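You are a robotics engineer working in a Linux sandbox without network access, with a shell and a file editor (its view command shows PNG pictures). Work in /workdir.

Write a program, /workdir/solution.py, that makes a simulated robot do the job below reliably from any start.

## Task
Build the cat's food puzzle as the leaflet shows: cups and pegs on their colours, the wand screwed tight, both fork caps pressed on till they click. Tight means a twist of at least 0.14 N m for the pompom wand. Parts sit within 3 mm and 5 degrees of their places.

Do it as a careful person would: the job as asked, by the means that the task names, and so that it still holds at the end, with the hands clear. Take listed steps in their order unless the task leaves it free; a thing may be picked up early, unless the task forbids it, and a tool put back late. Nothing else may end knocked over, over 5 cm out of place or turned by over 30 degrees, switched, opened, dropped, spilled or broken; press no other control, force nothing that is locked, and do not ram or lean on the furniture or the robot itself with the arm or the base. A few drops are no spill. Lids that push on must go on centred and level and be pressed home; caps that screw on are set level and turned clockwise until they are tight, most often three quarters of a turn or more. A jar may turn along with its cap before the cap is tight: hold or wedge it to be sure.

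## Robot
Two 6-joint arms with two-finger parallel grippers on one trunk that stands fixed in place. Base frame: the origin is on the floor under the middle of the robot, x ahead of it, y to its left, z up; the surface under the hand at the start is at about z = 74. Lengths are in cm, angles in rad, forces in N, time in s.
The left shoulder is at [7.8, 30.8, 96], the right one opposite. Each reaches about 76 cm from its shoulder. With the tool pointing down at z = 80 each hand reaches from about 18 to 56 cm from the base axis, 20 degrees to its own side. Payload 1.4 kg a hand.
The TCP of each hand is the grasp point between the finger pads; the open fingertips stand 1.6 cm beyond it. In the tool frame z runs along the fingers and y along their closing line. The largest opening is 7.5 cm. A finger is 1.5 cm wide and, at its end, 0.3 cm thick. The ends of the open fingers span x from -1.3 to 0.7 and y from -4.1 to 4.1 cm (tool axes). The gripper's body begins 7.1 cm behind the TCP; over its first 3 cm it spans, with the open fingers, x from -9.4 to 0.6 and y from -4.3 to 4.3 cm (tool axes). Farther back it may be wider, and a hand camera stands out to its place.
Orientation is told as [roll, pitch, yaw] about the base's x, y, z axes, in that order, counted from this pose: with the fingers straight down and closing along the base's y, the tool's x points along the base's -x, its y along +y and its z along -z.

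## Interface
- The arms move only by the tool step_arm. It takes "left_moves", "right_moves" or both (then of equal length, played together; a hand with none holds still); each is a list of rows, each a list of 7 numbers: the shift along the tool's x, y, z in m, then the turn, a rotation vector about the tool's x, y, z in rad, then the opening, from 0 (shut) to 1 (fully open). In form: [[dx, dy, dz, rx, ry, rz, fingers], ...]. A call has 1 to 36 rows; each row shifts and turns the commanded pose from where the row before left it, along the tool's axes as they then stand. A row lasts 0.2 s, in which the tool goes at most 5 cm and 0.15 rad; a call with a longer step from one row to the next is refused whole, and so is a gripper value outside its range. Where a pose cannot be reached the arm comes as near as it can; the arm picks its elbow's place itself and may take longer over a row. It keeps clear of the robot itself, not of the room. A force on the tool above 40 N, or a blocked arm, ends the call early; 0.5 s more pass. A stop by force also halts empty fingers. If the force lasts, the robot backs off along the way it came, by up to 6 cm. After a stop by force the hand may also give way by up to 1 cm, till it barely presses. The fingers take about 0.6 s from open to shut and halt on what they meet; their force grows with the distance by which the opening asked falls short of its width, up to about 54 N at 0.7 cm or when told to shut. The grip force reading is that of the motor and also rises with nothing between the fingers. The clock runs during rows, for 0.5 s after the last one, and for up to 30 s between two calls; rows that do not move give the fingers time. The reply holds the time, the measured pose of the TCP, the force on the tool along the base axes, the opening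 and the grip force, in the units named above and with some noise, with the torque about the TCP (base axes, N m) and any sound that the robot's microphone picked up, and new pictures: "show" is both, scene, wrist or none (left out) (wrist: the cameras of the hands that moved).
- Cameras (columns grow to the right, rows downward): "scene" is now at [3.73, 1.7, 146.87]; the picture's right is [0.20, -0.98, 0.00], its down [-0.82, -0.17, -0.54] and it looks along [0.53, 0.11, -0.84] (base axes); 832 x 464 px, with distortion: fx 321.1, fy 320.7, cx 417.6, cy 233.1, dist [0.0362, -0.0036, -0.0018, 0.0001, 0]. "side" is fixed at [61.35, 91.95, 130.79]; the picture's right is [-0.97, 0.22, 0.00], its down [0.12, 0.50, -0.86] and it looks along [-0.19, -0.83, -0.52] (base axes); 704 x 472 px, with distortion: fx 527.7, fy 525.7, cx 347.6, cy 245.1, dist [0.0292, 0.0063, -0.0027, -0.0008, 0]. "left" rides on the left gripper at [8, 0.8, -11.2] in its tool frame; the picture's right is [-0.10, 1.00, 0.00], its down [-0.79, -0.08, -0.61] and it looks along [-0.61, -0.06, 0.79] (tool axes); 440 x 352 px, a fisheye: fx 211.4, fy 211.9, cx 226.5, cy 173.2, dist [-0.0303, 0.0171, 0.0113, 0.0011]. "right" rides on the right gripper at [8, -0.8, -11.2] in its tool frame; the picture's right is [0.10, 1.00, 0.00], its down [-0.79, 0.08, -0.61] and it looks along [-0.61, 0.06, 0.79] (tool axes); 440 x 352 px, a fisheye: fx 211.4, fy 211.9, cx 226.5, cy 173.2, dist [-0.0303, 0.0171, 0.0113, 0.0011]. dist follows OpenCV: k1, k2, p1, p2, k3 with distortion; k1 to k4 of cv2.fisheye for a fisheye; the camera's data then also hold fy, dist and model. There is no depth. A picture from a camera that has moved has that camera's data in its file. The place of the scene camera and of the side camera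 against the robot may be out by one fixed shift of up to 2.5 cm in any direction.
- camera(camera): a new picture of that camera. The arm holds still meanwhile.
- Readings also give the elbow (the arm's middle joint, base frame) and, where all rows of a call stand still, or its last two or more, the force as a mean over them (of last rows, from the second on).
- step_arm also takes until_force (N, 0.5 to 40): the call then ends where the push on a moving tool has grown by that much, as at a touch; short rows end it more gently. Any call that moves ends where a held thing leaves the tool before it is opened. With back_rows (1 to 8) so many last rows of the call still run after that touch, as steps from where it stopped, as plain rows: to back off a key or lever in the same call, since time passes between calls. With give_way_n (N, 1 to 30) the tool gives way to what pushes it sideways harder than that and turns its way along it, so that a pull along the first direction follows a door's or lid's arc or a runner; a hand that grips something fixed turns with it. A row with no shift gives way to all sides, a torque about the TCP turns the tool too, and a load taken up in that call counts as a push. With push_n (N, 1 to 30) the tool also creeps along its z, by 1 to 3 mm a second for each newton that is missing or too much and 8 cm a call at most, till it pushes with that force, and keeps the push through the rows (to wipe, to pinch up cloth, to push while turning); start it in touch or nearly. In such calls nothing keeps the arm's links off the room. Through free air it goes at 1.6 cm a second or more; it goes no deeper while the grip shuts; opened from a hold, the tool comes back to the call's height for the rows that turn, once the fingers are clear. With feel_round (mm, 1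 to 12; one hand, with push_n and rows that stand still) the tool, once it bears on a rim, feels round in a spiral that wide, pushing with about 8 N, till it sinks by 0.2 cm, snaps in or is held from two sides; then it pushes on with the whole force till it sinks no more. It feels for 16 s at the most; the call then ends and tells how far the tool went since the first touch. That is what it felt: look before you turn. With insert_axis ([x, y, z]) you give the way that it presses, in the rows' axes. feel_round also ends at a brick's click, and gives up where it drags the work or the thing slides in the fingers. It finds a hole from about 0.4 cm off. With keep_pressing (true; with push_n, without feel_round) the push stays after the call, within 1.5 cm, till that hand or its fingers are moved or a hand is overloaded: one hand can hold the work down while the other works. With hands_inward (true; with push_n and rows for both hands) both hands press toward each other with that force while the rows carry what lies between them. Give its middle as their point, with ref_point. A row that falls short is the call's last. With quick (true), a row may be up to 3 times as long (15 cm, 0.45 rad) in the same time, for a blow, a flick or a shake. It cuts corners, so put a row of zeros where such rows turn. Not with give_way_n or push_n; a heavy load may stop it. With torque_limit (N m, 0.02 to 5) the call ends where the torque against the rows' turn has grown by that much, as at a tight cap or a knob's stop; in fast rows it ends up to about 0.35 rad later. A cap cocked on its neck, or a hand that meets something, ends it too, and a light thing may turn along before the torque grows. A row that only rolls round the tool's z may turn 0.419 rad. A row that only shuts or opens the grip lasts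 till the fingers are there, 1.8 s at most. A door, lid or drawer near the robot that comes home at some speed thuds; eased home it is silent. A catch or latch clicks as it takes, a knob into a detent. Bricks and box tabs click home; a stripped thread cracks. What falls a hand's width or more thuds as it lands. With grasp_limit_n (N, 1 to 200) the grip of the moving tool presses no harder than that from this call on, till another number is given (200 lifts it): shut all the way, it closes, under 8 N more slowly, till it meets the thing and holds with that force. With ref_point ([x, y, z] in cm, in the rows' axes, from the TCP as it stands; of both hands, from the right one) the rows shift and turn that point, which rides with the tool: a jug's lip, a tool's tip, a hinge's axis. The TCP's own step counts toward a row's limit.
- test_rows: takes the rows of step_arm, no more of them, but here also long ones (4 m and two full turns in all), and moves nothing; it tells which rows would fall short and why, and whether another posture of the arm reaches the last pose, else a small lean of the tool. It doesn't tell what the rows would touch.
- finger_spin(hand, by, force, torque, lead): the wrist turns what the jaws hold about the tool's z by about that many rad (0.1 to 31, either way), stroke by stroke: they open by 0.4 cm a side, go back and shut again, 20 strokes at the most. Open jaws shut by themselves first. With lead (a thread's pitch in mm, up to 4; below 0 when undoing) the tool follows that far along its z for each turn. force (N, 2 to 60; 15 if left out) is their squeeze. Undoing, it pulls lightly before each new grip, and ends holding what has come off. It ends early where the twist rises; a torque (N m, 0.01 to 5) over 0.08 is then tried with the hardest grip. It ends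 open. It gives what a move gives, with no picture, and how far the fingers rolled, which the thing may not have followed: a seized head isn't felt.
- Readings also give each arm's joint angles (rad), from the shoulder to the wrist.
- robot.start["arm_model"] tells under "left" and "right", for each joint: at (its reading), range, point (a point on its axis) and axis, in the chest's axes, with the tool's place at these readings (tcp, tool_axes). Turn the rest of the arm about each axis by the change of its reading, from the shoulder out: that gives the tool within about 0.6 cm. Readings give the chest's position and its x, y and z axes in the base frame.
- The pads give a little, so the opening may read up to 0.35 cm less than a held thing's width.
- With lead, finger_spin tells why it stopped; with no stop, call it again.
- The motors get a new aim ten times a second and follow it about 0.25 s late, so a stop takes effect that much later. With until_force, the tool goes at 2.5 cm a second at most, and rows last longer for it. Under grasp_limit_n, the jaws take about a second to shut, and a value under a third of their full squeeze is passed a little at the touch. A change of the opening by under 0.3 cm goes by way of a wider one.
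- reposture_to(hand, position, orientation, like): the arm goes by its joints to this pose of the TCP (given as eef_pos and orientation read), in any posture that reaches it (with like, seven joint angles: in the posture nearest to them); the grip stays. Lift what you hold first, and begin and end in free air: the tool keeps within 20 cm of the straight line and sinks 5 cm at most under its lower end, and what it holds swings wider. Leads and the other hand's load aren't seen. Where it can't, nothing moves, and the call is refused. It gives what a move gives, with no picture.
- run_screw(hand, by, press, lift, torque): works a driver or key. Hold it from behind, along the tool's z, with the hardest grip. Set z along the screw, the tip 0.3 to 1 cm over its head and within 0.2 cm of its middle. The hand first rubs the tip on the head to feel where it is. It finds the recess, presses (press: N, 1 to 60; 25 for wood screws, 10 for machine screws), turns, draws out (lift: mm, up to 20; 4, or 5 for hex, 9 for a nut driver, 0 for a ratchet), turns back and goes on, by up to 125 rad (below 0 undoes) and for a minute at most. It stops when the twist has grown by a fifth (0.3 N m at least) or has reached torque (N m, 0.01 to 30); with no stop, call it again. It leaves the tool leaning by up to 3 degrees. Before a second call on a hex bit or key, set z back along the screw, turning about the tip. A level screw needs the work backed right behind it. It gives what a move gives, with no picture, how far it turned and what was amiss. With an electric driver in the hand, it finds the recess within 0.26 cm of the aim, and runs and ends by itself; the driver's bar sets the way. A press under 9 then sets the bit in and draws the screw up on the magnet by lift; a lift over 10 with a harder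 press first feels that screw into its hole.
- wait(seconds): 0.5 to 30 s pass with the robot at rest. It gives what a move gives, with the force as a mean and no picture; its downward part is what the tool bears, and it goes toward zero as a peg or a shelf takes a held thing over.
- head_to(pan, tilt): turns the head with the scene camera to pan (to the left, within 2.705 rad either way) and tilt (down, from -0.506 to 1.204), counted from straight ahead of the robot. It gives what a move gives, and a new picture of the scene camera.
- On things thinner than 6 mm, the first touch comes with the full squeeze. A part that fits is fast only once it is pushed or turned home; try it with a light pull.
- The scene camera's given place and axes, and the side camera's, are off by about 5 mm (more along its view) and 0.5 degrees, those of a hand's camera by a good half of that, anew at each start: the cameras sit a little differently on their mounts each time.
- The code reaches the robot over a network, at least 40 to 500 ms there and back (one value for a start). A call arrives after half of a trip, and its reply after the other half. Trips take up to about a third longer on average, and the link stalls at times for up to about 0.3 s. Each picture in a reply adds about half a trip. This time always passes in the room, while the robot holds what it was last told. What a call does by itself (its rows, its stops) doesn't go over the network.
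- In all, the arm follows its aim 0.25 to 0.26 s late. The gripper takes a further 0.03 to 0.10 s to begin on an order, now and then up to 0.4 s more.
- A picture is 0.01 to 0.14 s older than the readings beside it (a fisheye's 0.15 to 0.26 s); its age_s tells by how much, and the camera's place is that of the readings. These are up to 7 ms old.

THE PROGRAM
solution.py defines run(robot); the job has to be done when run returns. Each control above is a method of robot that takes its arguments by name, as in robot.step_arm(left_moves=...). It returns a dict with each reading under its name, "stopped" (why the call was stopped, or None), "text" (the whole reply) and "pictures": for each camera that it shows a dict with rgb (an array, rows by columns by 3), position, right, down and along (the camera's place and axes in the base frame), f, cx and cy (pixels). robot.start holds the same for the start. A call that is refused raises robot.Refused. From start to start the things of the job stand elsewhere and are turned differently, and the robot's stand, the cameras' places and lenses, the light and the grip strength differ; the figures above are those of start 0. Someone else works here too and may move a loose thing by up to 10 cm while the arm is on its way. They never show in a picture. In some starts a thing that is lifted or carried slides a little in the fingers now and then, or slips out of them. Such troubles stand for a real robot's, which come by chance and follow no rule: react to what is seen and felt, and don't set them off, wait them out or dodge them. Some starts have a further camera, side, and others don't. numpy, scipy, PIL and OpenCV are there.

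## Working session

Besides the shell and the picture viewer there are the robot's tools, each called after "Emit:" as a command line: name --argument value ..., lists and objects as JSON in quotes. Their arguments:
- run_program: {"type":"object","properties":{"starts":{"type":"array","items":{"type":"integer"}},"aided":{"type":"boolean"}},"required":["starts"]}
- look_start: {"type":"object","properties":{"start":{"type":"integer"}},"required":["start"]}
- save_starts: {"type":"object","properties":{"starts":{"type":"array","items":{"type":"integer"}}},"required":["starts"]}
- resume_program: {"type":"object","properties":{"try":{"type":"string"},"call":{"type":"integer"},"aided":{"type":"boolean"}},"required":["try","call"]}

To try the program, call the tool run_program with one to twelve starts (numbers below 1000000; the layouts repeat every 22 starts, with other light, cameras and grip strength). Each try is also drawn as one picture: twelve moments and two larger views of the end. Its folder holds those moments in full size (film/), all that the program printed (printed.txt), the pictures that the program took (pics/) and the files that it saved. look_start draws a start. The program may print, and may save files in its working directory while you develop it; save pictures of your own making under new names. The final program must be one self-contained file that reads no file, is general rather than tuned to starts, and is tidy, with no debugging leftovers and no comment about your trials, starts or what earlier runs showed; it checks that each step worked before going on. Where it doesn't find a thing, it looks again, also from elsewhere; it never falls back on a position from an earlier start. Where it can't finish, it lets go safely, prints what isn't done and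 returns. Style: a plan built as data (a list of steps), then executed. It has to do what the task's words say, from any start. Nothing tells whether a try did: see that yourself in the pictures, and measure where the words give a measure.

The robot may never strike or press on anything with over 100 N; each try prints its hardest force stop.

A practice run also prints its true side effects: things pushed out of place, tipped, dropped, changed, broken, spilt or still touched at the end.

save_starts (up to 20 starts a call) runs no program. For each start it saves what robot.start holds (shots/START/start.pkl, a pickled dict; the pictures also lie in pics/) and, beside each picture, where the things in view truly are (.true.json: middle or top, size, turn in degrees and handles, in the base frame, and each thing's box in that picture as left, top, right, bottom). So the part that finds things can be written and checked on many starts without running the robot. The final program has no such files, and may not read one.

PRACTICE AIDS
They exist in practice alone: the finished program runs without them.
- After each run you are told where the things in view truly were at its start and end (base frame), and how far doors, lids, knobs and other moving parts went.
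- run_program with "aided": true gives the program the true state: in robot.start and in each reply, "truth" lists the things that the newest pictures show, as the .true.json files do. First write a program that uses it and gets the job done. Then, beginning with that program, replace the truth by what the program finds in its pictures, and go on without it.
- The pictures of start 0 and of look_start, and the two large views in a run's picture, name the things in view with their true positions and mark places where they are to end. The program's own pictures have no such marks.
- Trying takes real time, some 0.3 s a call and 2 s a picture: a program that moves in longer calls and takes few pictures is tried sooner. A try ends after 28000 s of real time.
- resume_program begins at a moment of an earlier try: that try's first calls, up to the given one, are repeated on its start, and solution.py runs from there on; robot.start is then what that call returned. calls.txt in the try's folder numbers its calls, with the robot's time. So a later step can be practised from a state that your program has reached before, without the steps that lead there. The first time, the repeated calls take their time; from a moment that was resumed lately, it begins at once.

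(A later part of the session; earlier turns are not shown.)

```bash
cd /workdir; python3 -c "
import pickle, numpy as np
from scipy.spatial.transform import Rotation as R
np.set_printoptions(precision=3,suppress=True)
for s in (0,1,5,11):
  d=pickle.load(open(f'shots/{s}/start.pkl','rb')); d.update(d['pictures'])
  print(s,d['chest position'],d['chest axes'],d['head pan, tilt'],d['scene']['position'],d['scene']['f'],d['left']['f'],d['left']['dist'],d['right']['f'],d['right']['dist'], d['left']['cx'],d['left']['cy'])
  for h in ('left','right'):
    m=d['arm_model'][h]
    P=np.array(m['point']);A=np.array(m['axis']);q=np.array(m['at']);t=np.array(m['tcp']);T=np.array(m['tool_axes']).T
    q0=np.array([0,0,0,np.pi/2,0,np.pi/2,0])
    for i in range(7):
        if i==2: continue
        r=R.from_rotvec(A[i]/np.linalg.norm(A[i])*(q0[i]-q[i])).as_matrix()
        t=P[i]+r@(t-P[i]);T=r@T
        for j in range(i+1,7): P[j]=P[i]+r@(P[j]-P[i]);A[j]=r@A[j]
    if s<1: print(h,np.c_[P,A],t,T,sep='\n')
    cam=d[h]; Rt=R.from_euler('xyz',d[h+'_orientation']).as_matrix()@np.diag([-1,1,-1])
    print(Rt.T@(cam['position']-d[h+'_eef_pos']),Rt.T@cam['right'],Rt.T@cam['down'],Rt.T@cam['along'])
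"
python3 - <<'E'
import pickle,os
for s in range(26):
    d=pickle.load(open(f'/workdir/shots/{s}/start.pkl','rb')); d.update(d['pictures'])
    print(s,'side' in d,d['left_eef_pos'],d['right_eef_pos'],d['head pan, tilt'],d['scene']['position'],d['scene']['f'],d['left']['f'],d['left']['rgb'].shape)
E
```

```text
0 [0.0, 0.01, 96.0] [[1.0, -0.0002, 0.0], [0.0002, 1.0, 0.0], [0.0, 0.0, 1.0]] [0.201, 1.0] [  3.73   1.7  146.87] 321.1 211.4 [-0.03   0.017  0.011  0.001] 211.4 [-0.03   0.017  0.011  0.001] 226.5 173.2
left
[[ 6.    30.    -4.09   0.     0.    -1.   ]
 [ 8.001 29.994  0.    -0.     1.     0.   ]
 [ 8.001 29.994  0.     0.     0.     0.   ]
 [ 8.002 29.998 26.395 -0.     1.    -0.   ]
 [32.501 29.997 32.403 -0.     1.    -0.   ]
 [39.901 29.992 36.349 -0.    -0.     1.   ]
 [43.432 30.    32.404 -1.     0.    -0.   ]]
[56.535 29.999 28.003]
[[-0.  0.  1.]
 [ 0.  1. -0.]
 [-1.  0.  0.]]
[  7.896   0.694 -11.15 ] [-0.095  0.995  0.001] [-0.788 -0.074 -0.611] [-0.608 -0.059  0.792]
right
[[  6.    -30.     -4.09    0.      0.      1.   ]
 [  8.003 -29.995   0.      0.      1.      0.   ]
 [  8.003 -29.995   0.      0.      0.      0.   ]
 [  8.005 -29.997  26.403   0.      1.     -0.   ]
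 [ 32.502 -29.996  32.405   0.      1.      0.   ]
 [ 39.901 -30.002  36.356   0.     -0.     -1.   ]
 [ 43.432 -30.002  32.408   1.     -0.      0.   ]]
[ 56.533 -30.007  28.008]
[[-0.  0.  1.]
 [ 0.  1. -0.]
 [-1.  0.  0.]]
[  7.968  -0.735 -11.113] [0.099 0.995 0.002] [-0.788  0.08  -0.611] [-0.608  0.059  0.792]
1 [0.01, 0.01, 96.01] [[1.0, -0.0002, 0.0], [0.0002, 1.0, 0.0], [0.0, 0.0, 1.0]] [0.159, 0.899] [  4.62   1.47 147.79] 330.5 211.4 [-0.03   0.017  0.011  0.001] 211.4 [-0.03   0.017  0.011  0.001] 226.5 173.2
[  8.119   0.808 -11.15 ] [-0.099  0.995 -0.   ] [-0.786 -0.078 -0.613] [-0.61  -0.061  0.79 ]
[  8.001  -0.819 -11.095] [0.097 0.995 0.   ] [-0.787  0.077 -0.612] [-0.609  0.059  0.791]
5 [0.02, 0.01, 96.01] [[1.0, -0.0002, 0.0], [0.0002, 1.0, 0.0], [0.0, 0.0, 1.0]] [0.253, 1.026] [  3.42   2.07 146.65] 348.2 211.4 [-0.03   0.017  0.011  0.001] 211.4 [-0.03   0.017  0.011  0.001] 226.5 173.2
[  7.879   0.776 -11.124] [-0.099  0.995  0.   ] [-0.787 -0.078 -0.612] [-0.609 -0.061  0.791]
[  7.99   -0.778 -11.104] [0.096 0.995 0.001] [-0.787  0.076 -0.612] [-0.61   0.058  0.791]
11 [-0.02, -0.01, 96.0] [[1.0, -0.0002, 0.0], [0.0002, 1.0, 0.0], [0.0, 0.0, 1.0]] [0.031, 1.201] [  2.02   0.21 145.36] 282.7 211.4 [-0.03   0.017  0.011  0.001] 211.4 [-0.03   0.017  0.011  0.001] 226.5 173.2
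[  8.139   0.765 -11.121] [-0.097  0.995 -0.001] [-0.788 -0.077 -0.611] [-0.608 -0.058  0.792]
[  8.04   -0.818 -11.1  ] [0.098 0.995 0.   ] [-0.788  0.077 -0.611] [-0.608  0.06   0.792]
0 True [28.69, 42.21, 96.21] [22.72, -49.55, 100.74] [0.201, 1.0] [  3.73   1.7  146.87] 321.1 211.4 (352, 440, 3)
1 True [29.64, 40.12, 96.11] [20.86, -50.85, 102.48] [0.159, 0.899] [  4.62   1.47 147.79] 330.5 211.4 (352, 440, 3)
2 True [26.22, 46.54, 96.33] [30.61, -13.37, 99.84] [0.281, 1.054] [  3.12   2.23 146.43] 274.9 211.4 (352, 440, 3)
3 True [28.34, 42.44, 100.08] [29.43, -15.8, 101.73] [0.026, 1.056] [  3.4    0.21 146.41] 381.6 211.4 (352, 440, 3)
4 True [30.6, 37.94, 98.92] [32.61, -32.13, 96.52] [-0.044, 1.098] [  3.01  -0.32 146.08] 327.4 211.4 (352, 440, 3)
5 True [28.23, 17.96, 102.83] [31.91, -10.09, 96.5] [0.253, 1.026] [  3.42   2.07 146.65] 348.2 211.4 (352, 440, 3)
6 True [25.72, 46.15, 100.95] [26.19, -45.96, 96.4] [0.182, 1.031] [  3.5    1.48 146.61] 289.5 211.4 (352, 440, 3)
7 True [27.19, 3.37, 96.38] [34.1, -28.15, 100.27] [0.108, 0.993] [  3.93   0.92 146.94] 358.3 211.4 (352, 440, 3)
8 True [30.83, 37.49, 98.75] [29.91, -30.72, 96.47] [-0.14, 0.983] [  3.97  -1.2  147.03] 289.6 211.4 (352, 440, 3)
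9 True [28.32, 43.09, 101.86] [33.65, -20.73, 96.47] [0.162, 1.07] [  3.18   1.27 146.3 ] 314.2 211.4 (352, 440, 3)
10 True [26.97, 44.69, 98.8] [24.96, -47.47, 96.27] [0.08, 1.054] [  3.4    0.64 146.43] 332.2 211.4 (352, 440, 3)
11 True [32.25, 8.25, 96.49] [33.38, -21.13, 96.39] [0.031, 1.201] [  2.02   0.21 145.36] 282.7 211.4 (352, 440, 3)
12 True [26.3, 45.78, 96.31] [25.71, -46.56, 98.66] [0.321, 1.059] [  2.98   2.52 146.39] 369.0 211.4 (352, 440, 3)
13 True [30.29, 38.48, 96.14] [27.32, -28.47, 102.87] [0.014, 1.084] [3.1500e+00 1.1000e-01 1.4619e+02] 337.2 211.4 (352, 440, 3)
14 True [26.81, 45.29, 96.4] [29.87, -14.92, 100.34] [0.106, 1.059] [  3.33   0.86 146.38] 382.4 211.4 (352, 440, 3)
15 True [30.22, 39.29, 96.52] [31.85, -30.54, 96.47] [-0.087, 1.026] [  3.66  -0.72 146.65] 329.5 211.4 (352, 440, 3)
16 True [27.27, 44.08, 96.21] [34.26, -19.72, 96.49] [0.122, 1.014] [  3.72   1.02 146.75] 372.2 211.4 (352, 440, 3)
17 True [28.44, 42.97, 96.35] [28.74, -16.99, 101.82] [0.248, 1.066] [  3.08   1.94 146.33] 330.9 211.4 (352, 440, 3)
18 True [29.22, 41.03, 96.24] [30.33, -25.13, 102.38] [0.22, 1.018] [  3.55   1.82 146.73] 324.2 211.4 (352, 440, 3)
19 True [29.77, 39.77, 96.08] [35.34, -23.8, 99.02] [0.084, 0.96] [  4.22   0.75 147.22] 292.5 211.4 (352, 440, 3)
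20 True [26.57, 45.83, 96.31] [35.37, -17.61, 96.42] [0.192, 1.025] [  3.55   1.58 146.68] 383.7 211.4 (352, 440, 3)
21 True [29.46, 40.47, 96.17] [29.39, -26.26, 96.4] [0.084, 1.035] [  3.57   0.68 146.58] 284.0 211.4 (352, 440, 3)
22 True [28.6, 42.16, 96.19] [31.06, -24.28, 100.94] [0.204, 1.004] [  3.71   1.71 146.84] 372.3 211.4 (352, 440, 3)
23 True [29.68, 40.19, 96.12] [30.28, -25.35, 96.4] [0.079, 1.03] [  3.63   0.66 146.63] 312.5 211.4 (352, 440, 3)
24 True [26.23, 46.32, 99.48] [25.87, -46.02, 102.4] [0.22, 1.033] [  3.42   1.79 146.6 ] 294.8 211.4 (352, 440, 3)
25 True [28.55, 42.72, 96.31] [31.31, -24.12, 98.82] [0.07, 1.023] [  3.69   0.58 146.69] 324.7 211.4 (352, 440, 3)
```

```bash
mkdir -p /workdir/dev && cd /workdir && cat > dev/kin.py <<'E'
import math, time, pickle
import numpy as np
import cv2
from scipy.spatial.transform import Rotation

DOWN = np.diag([-1.0, 1.0, -1.0])
SIDE = {"left": 1.0, "right": -1.0}
LIMITS = np.array([[-2.58, 3.01], [-1.53, 2.05], [0.035, 3.05], [-1.535, 1.535], [0.035, 3.10], [-2.059, 2.059]])
def rot(v): return Rotation.from_rotvec(v).as_matrix()
def rotvec(R): return Rotation.from_matrix(R).as_rotvec()
def rz(a): return rot([0,0,a])
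def ry(a): return rot([0,a,0])
def rx(a): return rot([a,0,0])
def pose(R, p):
    T=np.eye(4); T[:3,:3]=R; T[:3,3]=p; return T
def inv(T): return pose(T[:3,:3].T, -T[:3,:3].T@T[:3,3])
def tool_R(yaw, tilt): return rz(yaw)@ry(-tilt)@DOWN
def fk(hand,q):
    s=SIDE[hand]; q=[q[i] for i in (0,1,3,4,5,6)] if len(q)==7 else q
    R=rz(-s*q[0]); p=np.array([6,30*s,96.0])+R@[2,0,0]
    R=R@ry(q[1]); p=p+R@[0,0,26.4]
    R=R@ry(q[2]-math.pi/2); p=p+R@[24.5,0,6.0]
    R=R@ry(q[3]); p=p+R@[7.4,0,0]
    R=R@rz(s*(q[4]-math.pi/2))@rx(-s*q[5])
    p=p+R@[16.63,0,-4.4]
    return pose(R@np.array([[0,0,1],[0,1,0],[-1,0,0.]]),p)
def ik(hand,T):
    s=SIDE[hand]; R=T[:3,:3]; w=T[:3,3]-4.4*R[:,0]-16.63*R[:,2]-[6,30*s,96]
    az=math.atan2(w[1],w[0]); L=rz(-az)@R
    z=L[:,2]; beta=math.asin(np.clip(z[1],-1,1)); phi=math.atan2(-z[2],z[0])
    r=math.hypot(w[0],w[1])-2-7.4*math.cos(phi); h=w[2]+7.4*math.sin(phi)
    d=math.hypot(r,h); a,b=26.4,math.hypot(24.5,6)
    slack=a+b-d
    c=np.clip((d*d-a*a-b*b)/(2*a*b),-1,1); e=math.acos(c)
    q2=math.atan2(r,h)-math.atan2(b*math.sin(e),a+b*math.cos(e))
    q3=e+math.atan2(6,24.5)
    q4=phi-q2-(q3-math.pi/2)
    M=(ry(phi)@rz(beta)).T@L
    roll=math.atan2(M[2,1],M[1,1])
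    return np.array([-s*az,q2,q3,q4,math.pi/2+s*beta,-s*roll]),slack
def read_pose(r,hand):
    return pose(Rotation.from_euler('xyz',r[hand+'_orientation']).as_matrix()@DOWN, r[hand+'_eef_pos'])
E
cat > dev/explore_lib.py <<'E'
class Log:
    def __init__(s,robot): s.r=robot; s.log=[('start',{},robot.start,None)]; s.last=robot.start; s.Refused=robot.Refused
    def call(s,name,note=None,**kw):
        t=time.time(); r=getattr(s.r,name)(**kw); s.log.append((name,kw,r,note)); 
        if 'left_eef_pos' in r: s.last=r
        return r
    def save(s): pickle.dump(s.log,open('log.pkl','wb'))
class Hand:
    def __init__(s,log,hand): s.l=log; s.h=hand; s.cmd=read_pose(log.last,hand); s.g=1.0
    def rows(s,T,g=None,v=3.0,w=0.12):
        g=s.g if g is None else g
        dp=T[:3,3]-s.cmd[:3,3]; dr=rotvec(s.cmd[:3,:3].T@T[:3,:3])
        n=max(1,math.ceil(np.linalg.norm(dp)/v),math.ceil(np.linalg.norm(dr)/w)); out=[]; R=s.cmd[:3,:3]
        for i in range(n):
            out.append([*(R.T@dp/n/100),*(dr/n),g]); R=R@rot(dr/n)
        s.cmd=T.copy(); s.g=g
        return [[float(x) for x in r] for r in out]
    def go(s,T,g=None,still=0,v=3.0,w=0.12,**kw):
        rows=s.rows(T,g,v,w)+[[0,0,0,0,0,0,s.g]]*still
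        while rows:
            r=s.l.call('step_arm',note=(s.h,s.cmd.copy()),**{s.h+'_moves':rows[:36]},**kw); rows=rows[36:]
        M=read_pose(r,s.h)
        print(s.h,'t',r['time_s'],'cmd',np.round(T[:3,3],2),'err',np.round(M[:3,3]-T[:3,3],2),np.round(np.degrees(rotvec(M[:3,:3]@T[:3,:3].T)),2),'F',r[s.h+'_force'],r['stopped'],'slack',round(ik(s.h,T)[1],1))
        return r
    def look(s): return s.l.call('camera',camera=s.h)
E
python3 -c "
exec(open('dev/kin.py').read())
np.set_printoptions(precision=3,suppress=True)
for s in (0,5,11):
  d=pickle.load(open(f'shots/{s}/start.pkl','rb'))
  for h in ('left','right'):
    T=read_pose(d,h); print(fk(h,d[h+'_joint angles'])[:3,3]-T[:3,3], ik(h,T), d[h+'_joint angles'])
for t in (0,15,30,45,60):
  print(t,[ (x,round(ik('right',pose(tool_R(0,math.radians(t)),[x,-30,78]))[1],1)) for x in (50,55,60,65,70,75)])
"
cat > dev/e1.py <<'E'
def run(robot):
    L=Log(robot); l=Hand(L,'left'); r=Hand(L,'right')
    try:
        D=math.radians
        l.go(pose(tool_R(D(45),0),[22,50,97])); 
        for k in range(3): l.go(l.cmd)
        r.go(pose(tool_R(D(-45),0),[22,-50,97]))
        x=L.call('camera',camera='scene'); print(x.keys()); print(x['text']); print(x.get('truth'))
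        for (p,yaw,tilt) in [([45,-20,95],0,0),([45,-20,88],0,0),([38,-20,84],0,0),([42,-30,86],0,20),([48,-30,92],0,30),([48,-10,88],20,20),([48,0,86],30,20),([48,0,82],30,20),([50,3,82],30,30),([55,0,84],30,35),([58,0,92],20,45)]:
            r.go(pose(tool_R(D(yaw),D(tilt)),p),still=1); x=r.look(); print([(t['name'],t['centre']) for t in x.get('truth',[])])
        r.go(pose(tool_R(D(-45),0),[30,-35,100]))
        for (p,yaw,tilt) in [([45,35,90],0,0),([45,35,82],0,0),([52,28,80],0,20),([58,30,81],0,30),([60,43,82],10,30),([50,43,82],10,10),([35,40,82],10,0),([30,30,82],10,0),([45,15,85],-20,10),([50,12,82],-20,20),([58,14,84],-20,35),([58,14,95],-20,50)]:
            l.go(pose(tool_R(D(yaw),D(tilt)),p),still=1); x=l.look(); print([(t['name'],t['centre']) for t in x.get('truth',[])])
    finally: L.save()
E
cat dev/kin.py dev/explore_lib.py dev/e1.py > solution.py
```

```text
[ 0.017  0.041 -0.007] (array([-0.42 ,  0.093,  1.799,  1.244,  1.578, -0.417]), 14.894280325056812) [-0.421, 0.094, 0.0, 1.798, 1.244, 1.578, -0.417]
[ 0.005 -0.006 -0.016] (array([-0.743,  0.058,  1.658,  1.42 ,  1.578, -0.74 ]), 12.424424461401948) [-0.742, 0.058, 0.0, 1.658, 1.419, 1.58, -0.738]
[ 0.023  0.012 -0.017] (array([0.426, 0.091, 1.537, 1.512, 1.573, 0.424]), 10.478112383864008) [0.426, 0.091, 0.0, 1.538, 1.511, 1.574, 0.424]
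[ 0.003  0.019 -0.   ] (array([0.582, 0.348, 1.474, 1.317, 1.572, 0.578]), 9.517762775413644) [0.583, 0.347, 0.0, 1.475, 1.316, 1.573, 0.579]
[-0.024  0.006 -0.025] (array([0.616, 0.407, 1.394, 1.343, 1.566, 0.612]), 8.356807056189652) [0.616, 0.407, 0.0, 1.395, 1.344, 1.567, 0.613]
[-0.016  0.012  0.008] (array([0.27 , 0.219, 1.645, 1.274, 1.567, 0.268]), 12.21943856798368) [0.271, 0.218, 0.0, 1.646, 1.274, 1.567, 0.269]
0 [(50, 4.8), (55, -0.1), (60, -5.1), (65, -10.1), (70, -15.0), (75, -20.0)]
15 [(50, 11.1), (55, 6.1), (60, 1.2), (65, -3.8), (70, -8.7), (75, -13.7)]
30 [(50, 17.5), (55, 12.5), (60, 7.5), (65, 2.6), (70, -2.4), (75, -7.4)]
45 [(50, 23.4), (55, 18.4), (60, 13.4), (65, 8.5), (70, 3.5), (75, -1.5)]
60 [(50, 28.1), (55, 23.2), (60, 18.2), (65, 13.2), (70, 8.2), (75, 3.2)]
```

Emit:
run_program --starts '[0]' --aided true

```text
start 0: the program ran to its end; ended at 54 s after 53 calls; force stops 0; side effects: none; picture: runs/003_start0/film.png
truly, at the start (base frame, cm): puzzle board middle [52.2, 6.0, 75.6], turned -84.0 degrees; treat cup middle [60.4, 35.3, 75.5], turned 18.0 degrees; cup lid middle [29.2, 35.7, 75.5], turned 24.0 degrees; treat cup middle [30.0, 47.6, 75.5], turned -138.0 degrees; cup lid middle [47.9, 34.3, 75.5], turned -9.0 degrees; treat cup middle [31.4, 25.7, 75.5], turned -149.0 degrees; cup lid middle [39.6, 50.7, 75.5], turned 81.0 degrees; wavy fence middle [44.3, -15.7, 76.6], turned -92.0 degrees; wavy fence middle [44.2, -19.7, 76.6], turned -92.0 degrees; wavy fence middle [44.1, -23.7, 76.6], turned -92.0 degrees; tall peg middle [57.2, -18.4, 77.9], turned -92.0 degrees; tall peg middle [52.8, -16.0, 77.9], turned -92.0 degrees; tall peg middle [52.5, -25.2, 77.9], turned -92.0 degrees;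 short peg middle [69.2, -1.2, 76.2], turned -7.0 degrees; short peg middle [71.7, -34.4, 76.2], turned 29.0 degrees; drum fork middle [43.9, -28.7, 78.1], turned -92.0 degrees
truly, at the end (base frame, cm): puzzle board middle [52.2, 6.0, 75.6], turned -84.0 degrees; treat cup middle [60.4, 35.3, 75.5], turned 18.0 degrees; cup lid middle [29.2, 35.7, 75.5], turned 24.0 degrees; treat cup middle [30.0, 47.6, 75.5], turned -138.0 degrees; cup lid middle [47.9, 34.3, 75.5], turned -9.0 degrees; treat cup middle [31.4, 25.7, 75.5], turned -149.0 degrees; cup lid middle [39.6, 50.7, 75.5], turned 81.0 degrees; wavy fence middle [44.3, -15.7, 76.6], turned -92.0 degrees; wavy fence middle [44.2, -19.7, 76.6], turned -92.0 degrees; wavy fence middle [44.1, -23.7, 76.6], turned -92.0 degrees; tall peg middle [57.2, -18.4, 77.9], turned -92.0 degrees; tall peg middle [52.8, -16.0, 77.9], turned -92.0 degrees; tall peg middle [52.5, -25.2, 77.9], turned -92.0 degrees; short peg middle [69.2, -1.2, 76.2], turned -7.0 degrees; short peg middle [71.7, -34.4, 76.2], turned 29.0 degrees; drum fork middle [43.9, -28.7, 78.1], turned -92.0 degrees
 [29.2, 35.7, 75.5]), ('treat cup', [30.0, 47.6, 75.5]), ('cup lid', [47.9, 34.3, 75.5]), ('treat cup', [31.4, 25.7, 75.5]), ('cup lid', [39.6, 50.7, 75.5]), ('wavy fence', [44.3, -15.7, 76.6]), ('wavy fence', [44.2, -19.7, 76.6]), ('wavy fence', [44.1, -23.7, 76.6]), ('tall peg', [57.2, -18.4, 77.9]), ('tall peg', [52.8, -16.0, 77.9]), ('tall peg', [52.5, -25.2, 77.9]), ('short peg', [69.2, -1.2, 76.2]), ('short peg', [71.7, -34.4, 76.2]), ('drum fork', [43.9, -28.7, 78.1])]
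left t 50.6 cmd [50. 12. 82.] err [ 0.02  0.19 -0.02] [ 0.15  0.25 -0.21] F [-1.2, 0.4, 0.3] None slack 9.0
[('puzzle board', [52.2, 6.0, 75.6]), ('treat cup', [60.4, 35.3, 75.5]), ('cup lid', [29.2, 35.7, 75.5]), ('treat cup', [30.0, 47.6, 75.5]), ('cup lid', [47.9, 34.3, 75.5]), ('treat cup', [31.4, 25.7, 75.5]), ('cup lid', [39.6, 50.7, 75.5]), ('wavy fence', [44.3, -15.7, 76.6]), ('wavy fence', [44.2, -19.7, 76.6]), ('wavy fence', [44.1, -23.7, 76.6]), ('tall peg', [57.2, -18.4, 77.9]), ('tall peg', [52.8, -16.0, 77.9]), ('tall peg', [52.5, -25.2, 77.9]), ('short peg', [69.2, -1.2, 76.2]), ('short peg', [71.7, -34.4, 76.2]), ('drum fork', [43.9, -28.7, 78.1])]
left t 52.2 cmd [58. 14. 84.] err [-0.01  0.11 -0.01] [0.03 0.35 0.28] F [-1.7, 0.4, -0.2] None slack 8.2
[('puzzle board', [52.2, 6.0, 75.6]), ('treat cup', [60.4, 35.3, 75.5]), ('cup lid', [29.2, 35.7, 75.5]), ('treat cup', [30.0, 47.6, 75.5]), ('cup lid', [47.9, 34.3, 75.5]), ('treat cup', [31.4, 25.7, 75.5]), ('cup lid', [39.6, 50.7, 75.5]), ('wavy fence', [44.3, -15.7, 76.6]), ('wavy fence', [44.2, -19.7, 76.6]), ('wavy fence', [44.1, -23.7, 76.6]), ('tall peg', [57.2, -18.4, 77.9]), ('tall peg', [52.8, -16.0, 77.9]), ('tall peg', [52.5, -25.2, 77.9]), ('short peg', [69.2, -1.2, 76.2]), ('short peg', [71.7, -34.4, 76.2]), ('drum fork', [43.9, -28.7, 78.1])]
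left t 54.0 cmd [58. 14. 95.] err [-0.05  0.03 -0.15] [ 0.25  0.13 -0.06] F [0.8, -1.1, -0.2] None slack 10.7
[('puzzle board', [52.2, 6.0, 75.6]), ('treat cup', [60.4, 35.3, 75.5]), ('cup lid', [29.2, 35.7, 75.5]), ('treat cup', [30.0, 47.6, 75.5]), ('cup lid', [47.9, 34.3, 75.5]), ('treat cup', [31.4, 25.7, 75.5]), ('cup lid', [39.6, 50.7, 75.5]), ('wavy fence', [44.3, -15.7, 76.6]), ('wavy fence', [44.2, -19.7, 76.6]), ('wavy fence', [44.1, -23.7, 76.6]), ('tall peg', [57.2, -18.4, 77.9]), ('tall peg', [52.8, -16.0, 77.9]), ('tall peg', [52.5, -25.2, 77.9]), ('short peg', [69.2, -1.2, 76.2]), ('short peg', [71.7, -34.4, 76.2]), ('drum fork', [43.9, -28.7, 78.1])]
```

```bash
cd /workdir; ls runs/003_start0 runs/003_start0/*/ | head -80; grep -v "^\[(" runs/003_start0/printed.txt | cut -c1-260; head -5 runs/003_start0/calls.txt
```

```text
runs/003_start0:
calls.txt
film
film.png
log.pkl
pics
printed.txt
solution.py

runs/003_start0/film/:
00_0s.png
01_7s.png
02_7s.png
03_12s.png
04_17s.png
05_22s.png
06_22s.png
07_31s.png
08_37s.png
09_42s.png
10_49s.png
11_54s.png

runs/003_start0/pics/:
000_left.json
000_left.png
000_right.json
000_right.png
000_scene.json
000_scene.png
000_side.json
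000_side.png
007_scene.json
007_scene.png
009_right.json
009_right.png
012_right.json
012_right.png
014_right.json
014_right.png
016_right.json
016_right.png
018_right.json
018_right.png
021_right.json
021_right.png
023_right.json
023_right.png
026_right.json
026_right.png
028_right.json
028_right.png
030_right.json
030_right.png
032_right.json
032_right.png
036_left.json
036_left.png
038_left.json
038_left.png
041_left.json
041_left.png
043_left.json
043_left.png
045_left.json
045_left.png
048_left.json
048_left.png
050_left.json
050_left.png
052_left.json
052_left.png
055_left.json
055_left.png
057_left.json
057_left.png
059_left.json
059_left.png
061_left.json
061_left.png
left t 2.1 cmd [22. 50. 97.] err [-0.13  0.05  0.03] [ 0.12 -0.12 -0.19] F [-0.7, -0.9, -0.3] None slack 14.1
left t 2.9 cmd [22. 50. 97.] err [-0.14  0.06  0.03] [ 0.12 -0.12 -0.19] F [0.4, -0.3, 1.2] None slack 14.1
left t 3.7 cmd [22. 50. 97.] err [-0.14  0.06  0.03] [ 0.12 -0.12 -0.19] F [0.2, 0.4, 1.0] None slack 14.1
left t 4.5 cmd [22. 50. 97.] err [-0.14  0.05  0.03] [ 0.12 -0.12 -0.19] F [-0.2, 0.6, 0.4] None slack 14.1
right t 6.5 cmd [ 22. -50.  97.] err [0.05 0.02 0.15] [-0.28  0.12  0.42] F [0.2, -0.5, 0.5] None slack 14.1
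dict_keys(['stopped', 'text', 'taken', 'truth', 'pictures'])
taken
[{'name': 'puzzle board', 'centre': [52.2, 6.0, 75.6], 'size': [32.0, 21.0, 3.3], 'yaw': -84.0, 'tilt': 0, 'foot_top_z': [74.0, 77.3]}, {'name': 'treat cup', 'centre': [60.4, 35.3, 75.5], 'size': [4.2, 4.2, 3.0], 'yaw': 18.0, 'tilt': 0, 'foot_top_z': [74.0, 77
right t 10.2 cmd [ 45. -20.  95.] err [-0.05  0.04  0.16] [ 0.17 -0.17 -0.17] F [-0.6, -0.8, 0.2] None slack 3.3
right t 11.7 cmd [ 45. -20.  88.] err [-0.02  0.02  0.28] [ 0.17 -0.17 -0.29] F [0.2, 0.9, 1.1] None slack 6.2
right t 13.3 cmd [ 38. -20.  84.] err [-0.01  0.11  0.11] [ 0.17 -0.   -0.11] F [0.9, 0.3, -0.7] None slack 13.9
right t 15.2 cmd [ 42. -30.  86.] err [-0.12  0.03  0.1 ] [-0.38  0.12 -0.54] F [1.8, -0.9, -0.1] None slack 18.6
right t 16.8 cmd [ 48. -30.  92.] err [ 0.04 -0.12  0.18] [-0.1  -0.31 -0.06] F [-1.5, 0.0, 0.3] None slack 14.6
right t 19.1 cmd [ 48. -10.  88.] err [ 0.   -0.19  0.22] [-0.06 -0.14  0.07] F [0.1, 0.0, -0.3] None slack 8.1
right t 20.9 cmd [48.  0. 86.] err [0.   0.02 0.28] [ 0.03  0.16 -0.05] F [-1.4, -0.9, -0.2] None slack 3.9
right t 22.2 cmd [48.  0. 82.] err [-0.15 -0.02  0.25] [-0.05  0.31 -0.05] F [-0.7, 0.1, 0.6] None slack 5.0
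right t 23.6 cmd [50.  3. 82.] err [-0.03 -0.02  0.15] [0.07 0.28 0.14] F [-2.6, -0.8, -0.2] None slack 5.9
right t 25.2 cmd [55.  0. 84.] err [0.14 0.01 0.08] [-0.08 -0.05 -0.39] F [2.7, 0.7, -0.2] None slack 5.2
right t 26.8 cmd [58.  0. 92.] err [ 0.05  0.01 -0.24] [0.01 0.21 0.31] F [0.3, -0.3, -1.0] None slack 4.4
right t 30.8 cmd [ 30. -35. 100.] err [-0.12 -0.06  0.19] [-0.12  0.12 -0.32] F [1.3, -0.4, 0.5] None slack 13.2
left t 33.6 cmd [45. 35. 90.] err [-0.03  0.08  0.1 ] [-0.17 -0.12  0.29] F [-1.2, -0.9, 0.4] None slack 6.2
left t 35.2 cmd [45. 35. 82.] err [-0.02  0.01  0.35] [-0.17 -0.11  0.17] F [-0.1, -1.0, 1.2] None slack 8.7
left t 37.0 cmd [52. 28. 80.] err [-0.16 -0.06 -0.02] [-0.27  0.29 -0.27] F [-1.9, -0.1, -0.6] None slack 10.9
left t 38.5 cmd [58. 30. 81.] err [-0.02 -0.1   0.05] [0.15 0.21 0.09] F [-1.5, 0.1, 0.5] None slack 9.1
left t 40.6 cmd [60. 43. 82.] err [-0.02  0.    0.15] [ 0.11 -0.06  0.14] F [-3.0, -1.2, -0.3] None slack 5.4
left t 42.4 cmd [50. 43. 82.] err [ 0.07 -0.1   0.02] [-0.1  -0.1   0.06] F [1.9, 0.0, -0.3] None slack 6.4
left t 44.5 cmd [35. 40. 82.] err [-0.06 -0.12  0.  ] [0.   0.   0.14] F [-0.1, -0.9, 0.5] None slack 17.1
left t 46.3 cmd [30. 30. 82.] err [-0.09  0.04  0.06] [-0.19  0.08 -0.09] F [0.6, -0.4, -0.3] None slack 23.4
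left t 49.1 cmd [45. 15. 85.] err [ 0.01 -0.01 -0.01] [-0.13 -0.04  0.1 ] F [-2.5, 1.1, -0.7] None slack 9.5
left t 50.6 cmd [50. 12. 82.] err [ 0.02  0.19 -0.02] [ 0.15  0.25 -0.21] F [-1.2, 0.4, 0.3] None slack 9.0
left t 52.2 cmd [58. 14. 84.] err [-0.01  0.11 -0.01] [0.03 0.35 0.28] F [-1.7, 0.4, -0.2] None slack 8.2
left t 54.0 cmd [58. 14. 95.] err [-0.05  0.03 -0.15] [ 0.25  0.13 -0.06] F [0.8, -1.1, -0.2] None slack 10.7
1 2.1 s step_arm
2 2.9 s step_arm
3 3.7 s step_arm
4 4.5 s step_arm
5 6.5 s step_arm
```

View /workdir/runs/003_start0/film.png

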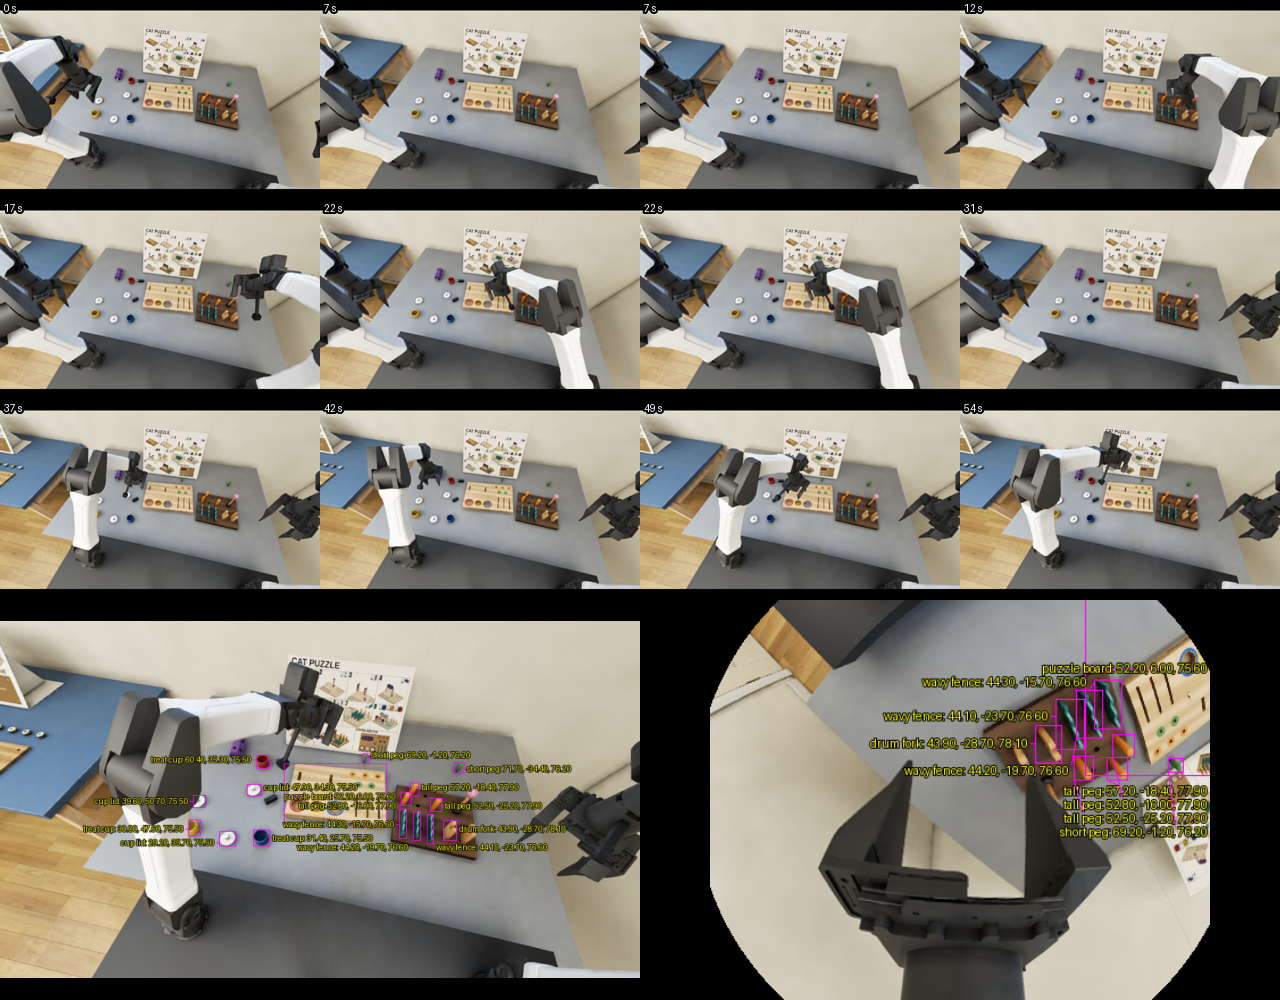

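```bash
cd /workdir; cat > dev/mont.py <<'E'
import sys
from PIL import Image, ImageDraw
def mont(files,out,cols=3,scale=1.5,rot=True):
    ims=[Image.open(f).convert('RGB') for f in files]
    w,h=int(ims[0].width*scale),int(ims[0].height*scale)
    W=Image.new('RGB',(w*cols,h*((len(ims)+cols-1)//cols)))
    for j,(i,f) in enumerate(zip(ims,files)):
        if rot and i.width==440: i=i.rotate(180)
        i=i.resize((w,h),Image.BICUBIC); ImageDraw.Draw(i).text((4,4),f.split('/')[-1],fill=(255,255,0))
        W.paste(i,((j%cols)*w,(j//cols)*h))
    W.save(out)
if __name__=='__main__':
    mont(sys.argv[4:],sys.argv[1],int(sys.argv[2]),float(sys.argv[3]))
E
P=runs/003_start0/pics; python3 dev/mont.py v/a.png 2 2 $P/0{12,14,16,18,26,30}_right.png; python3 dev/mont.py v/b.png 2 2 $P/0{41,43,45,52,57,61}_left.png
```

```text
(no output)
```

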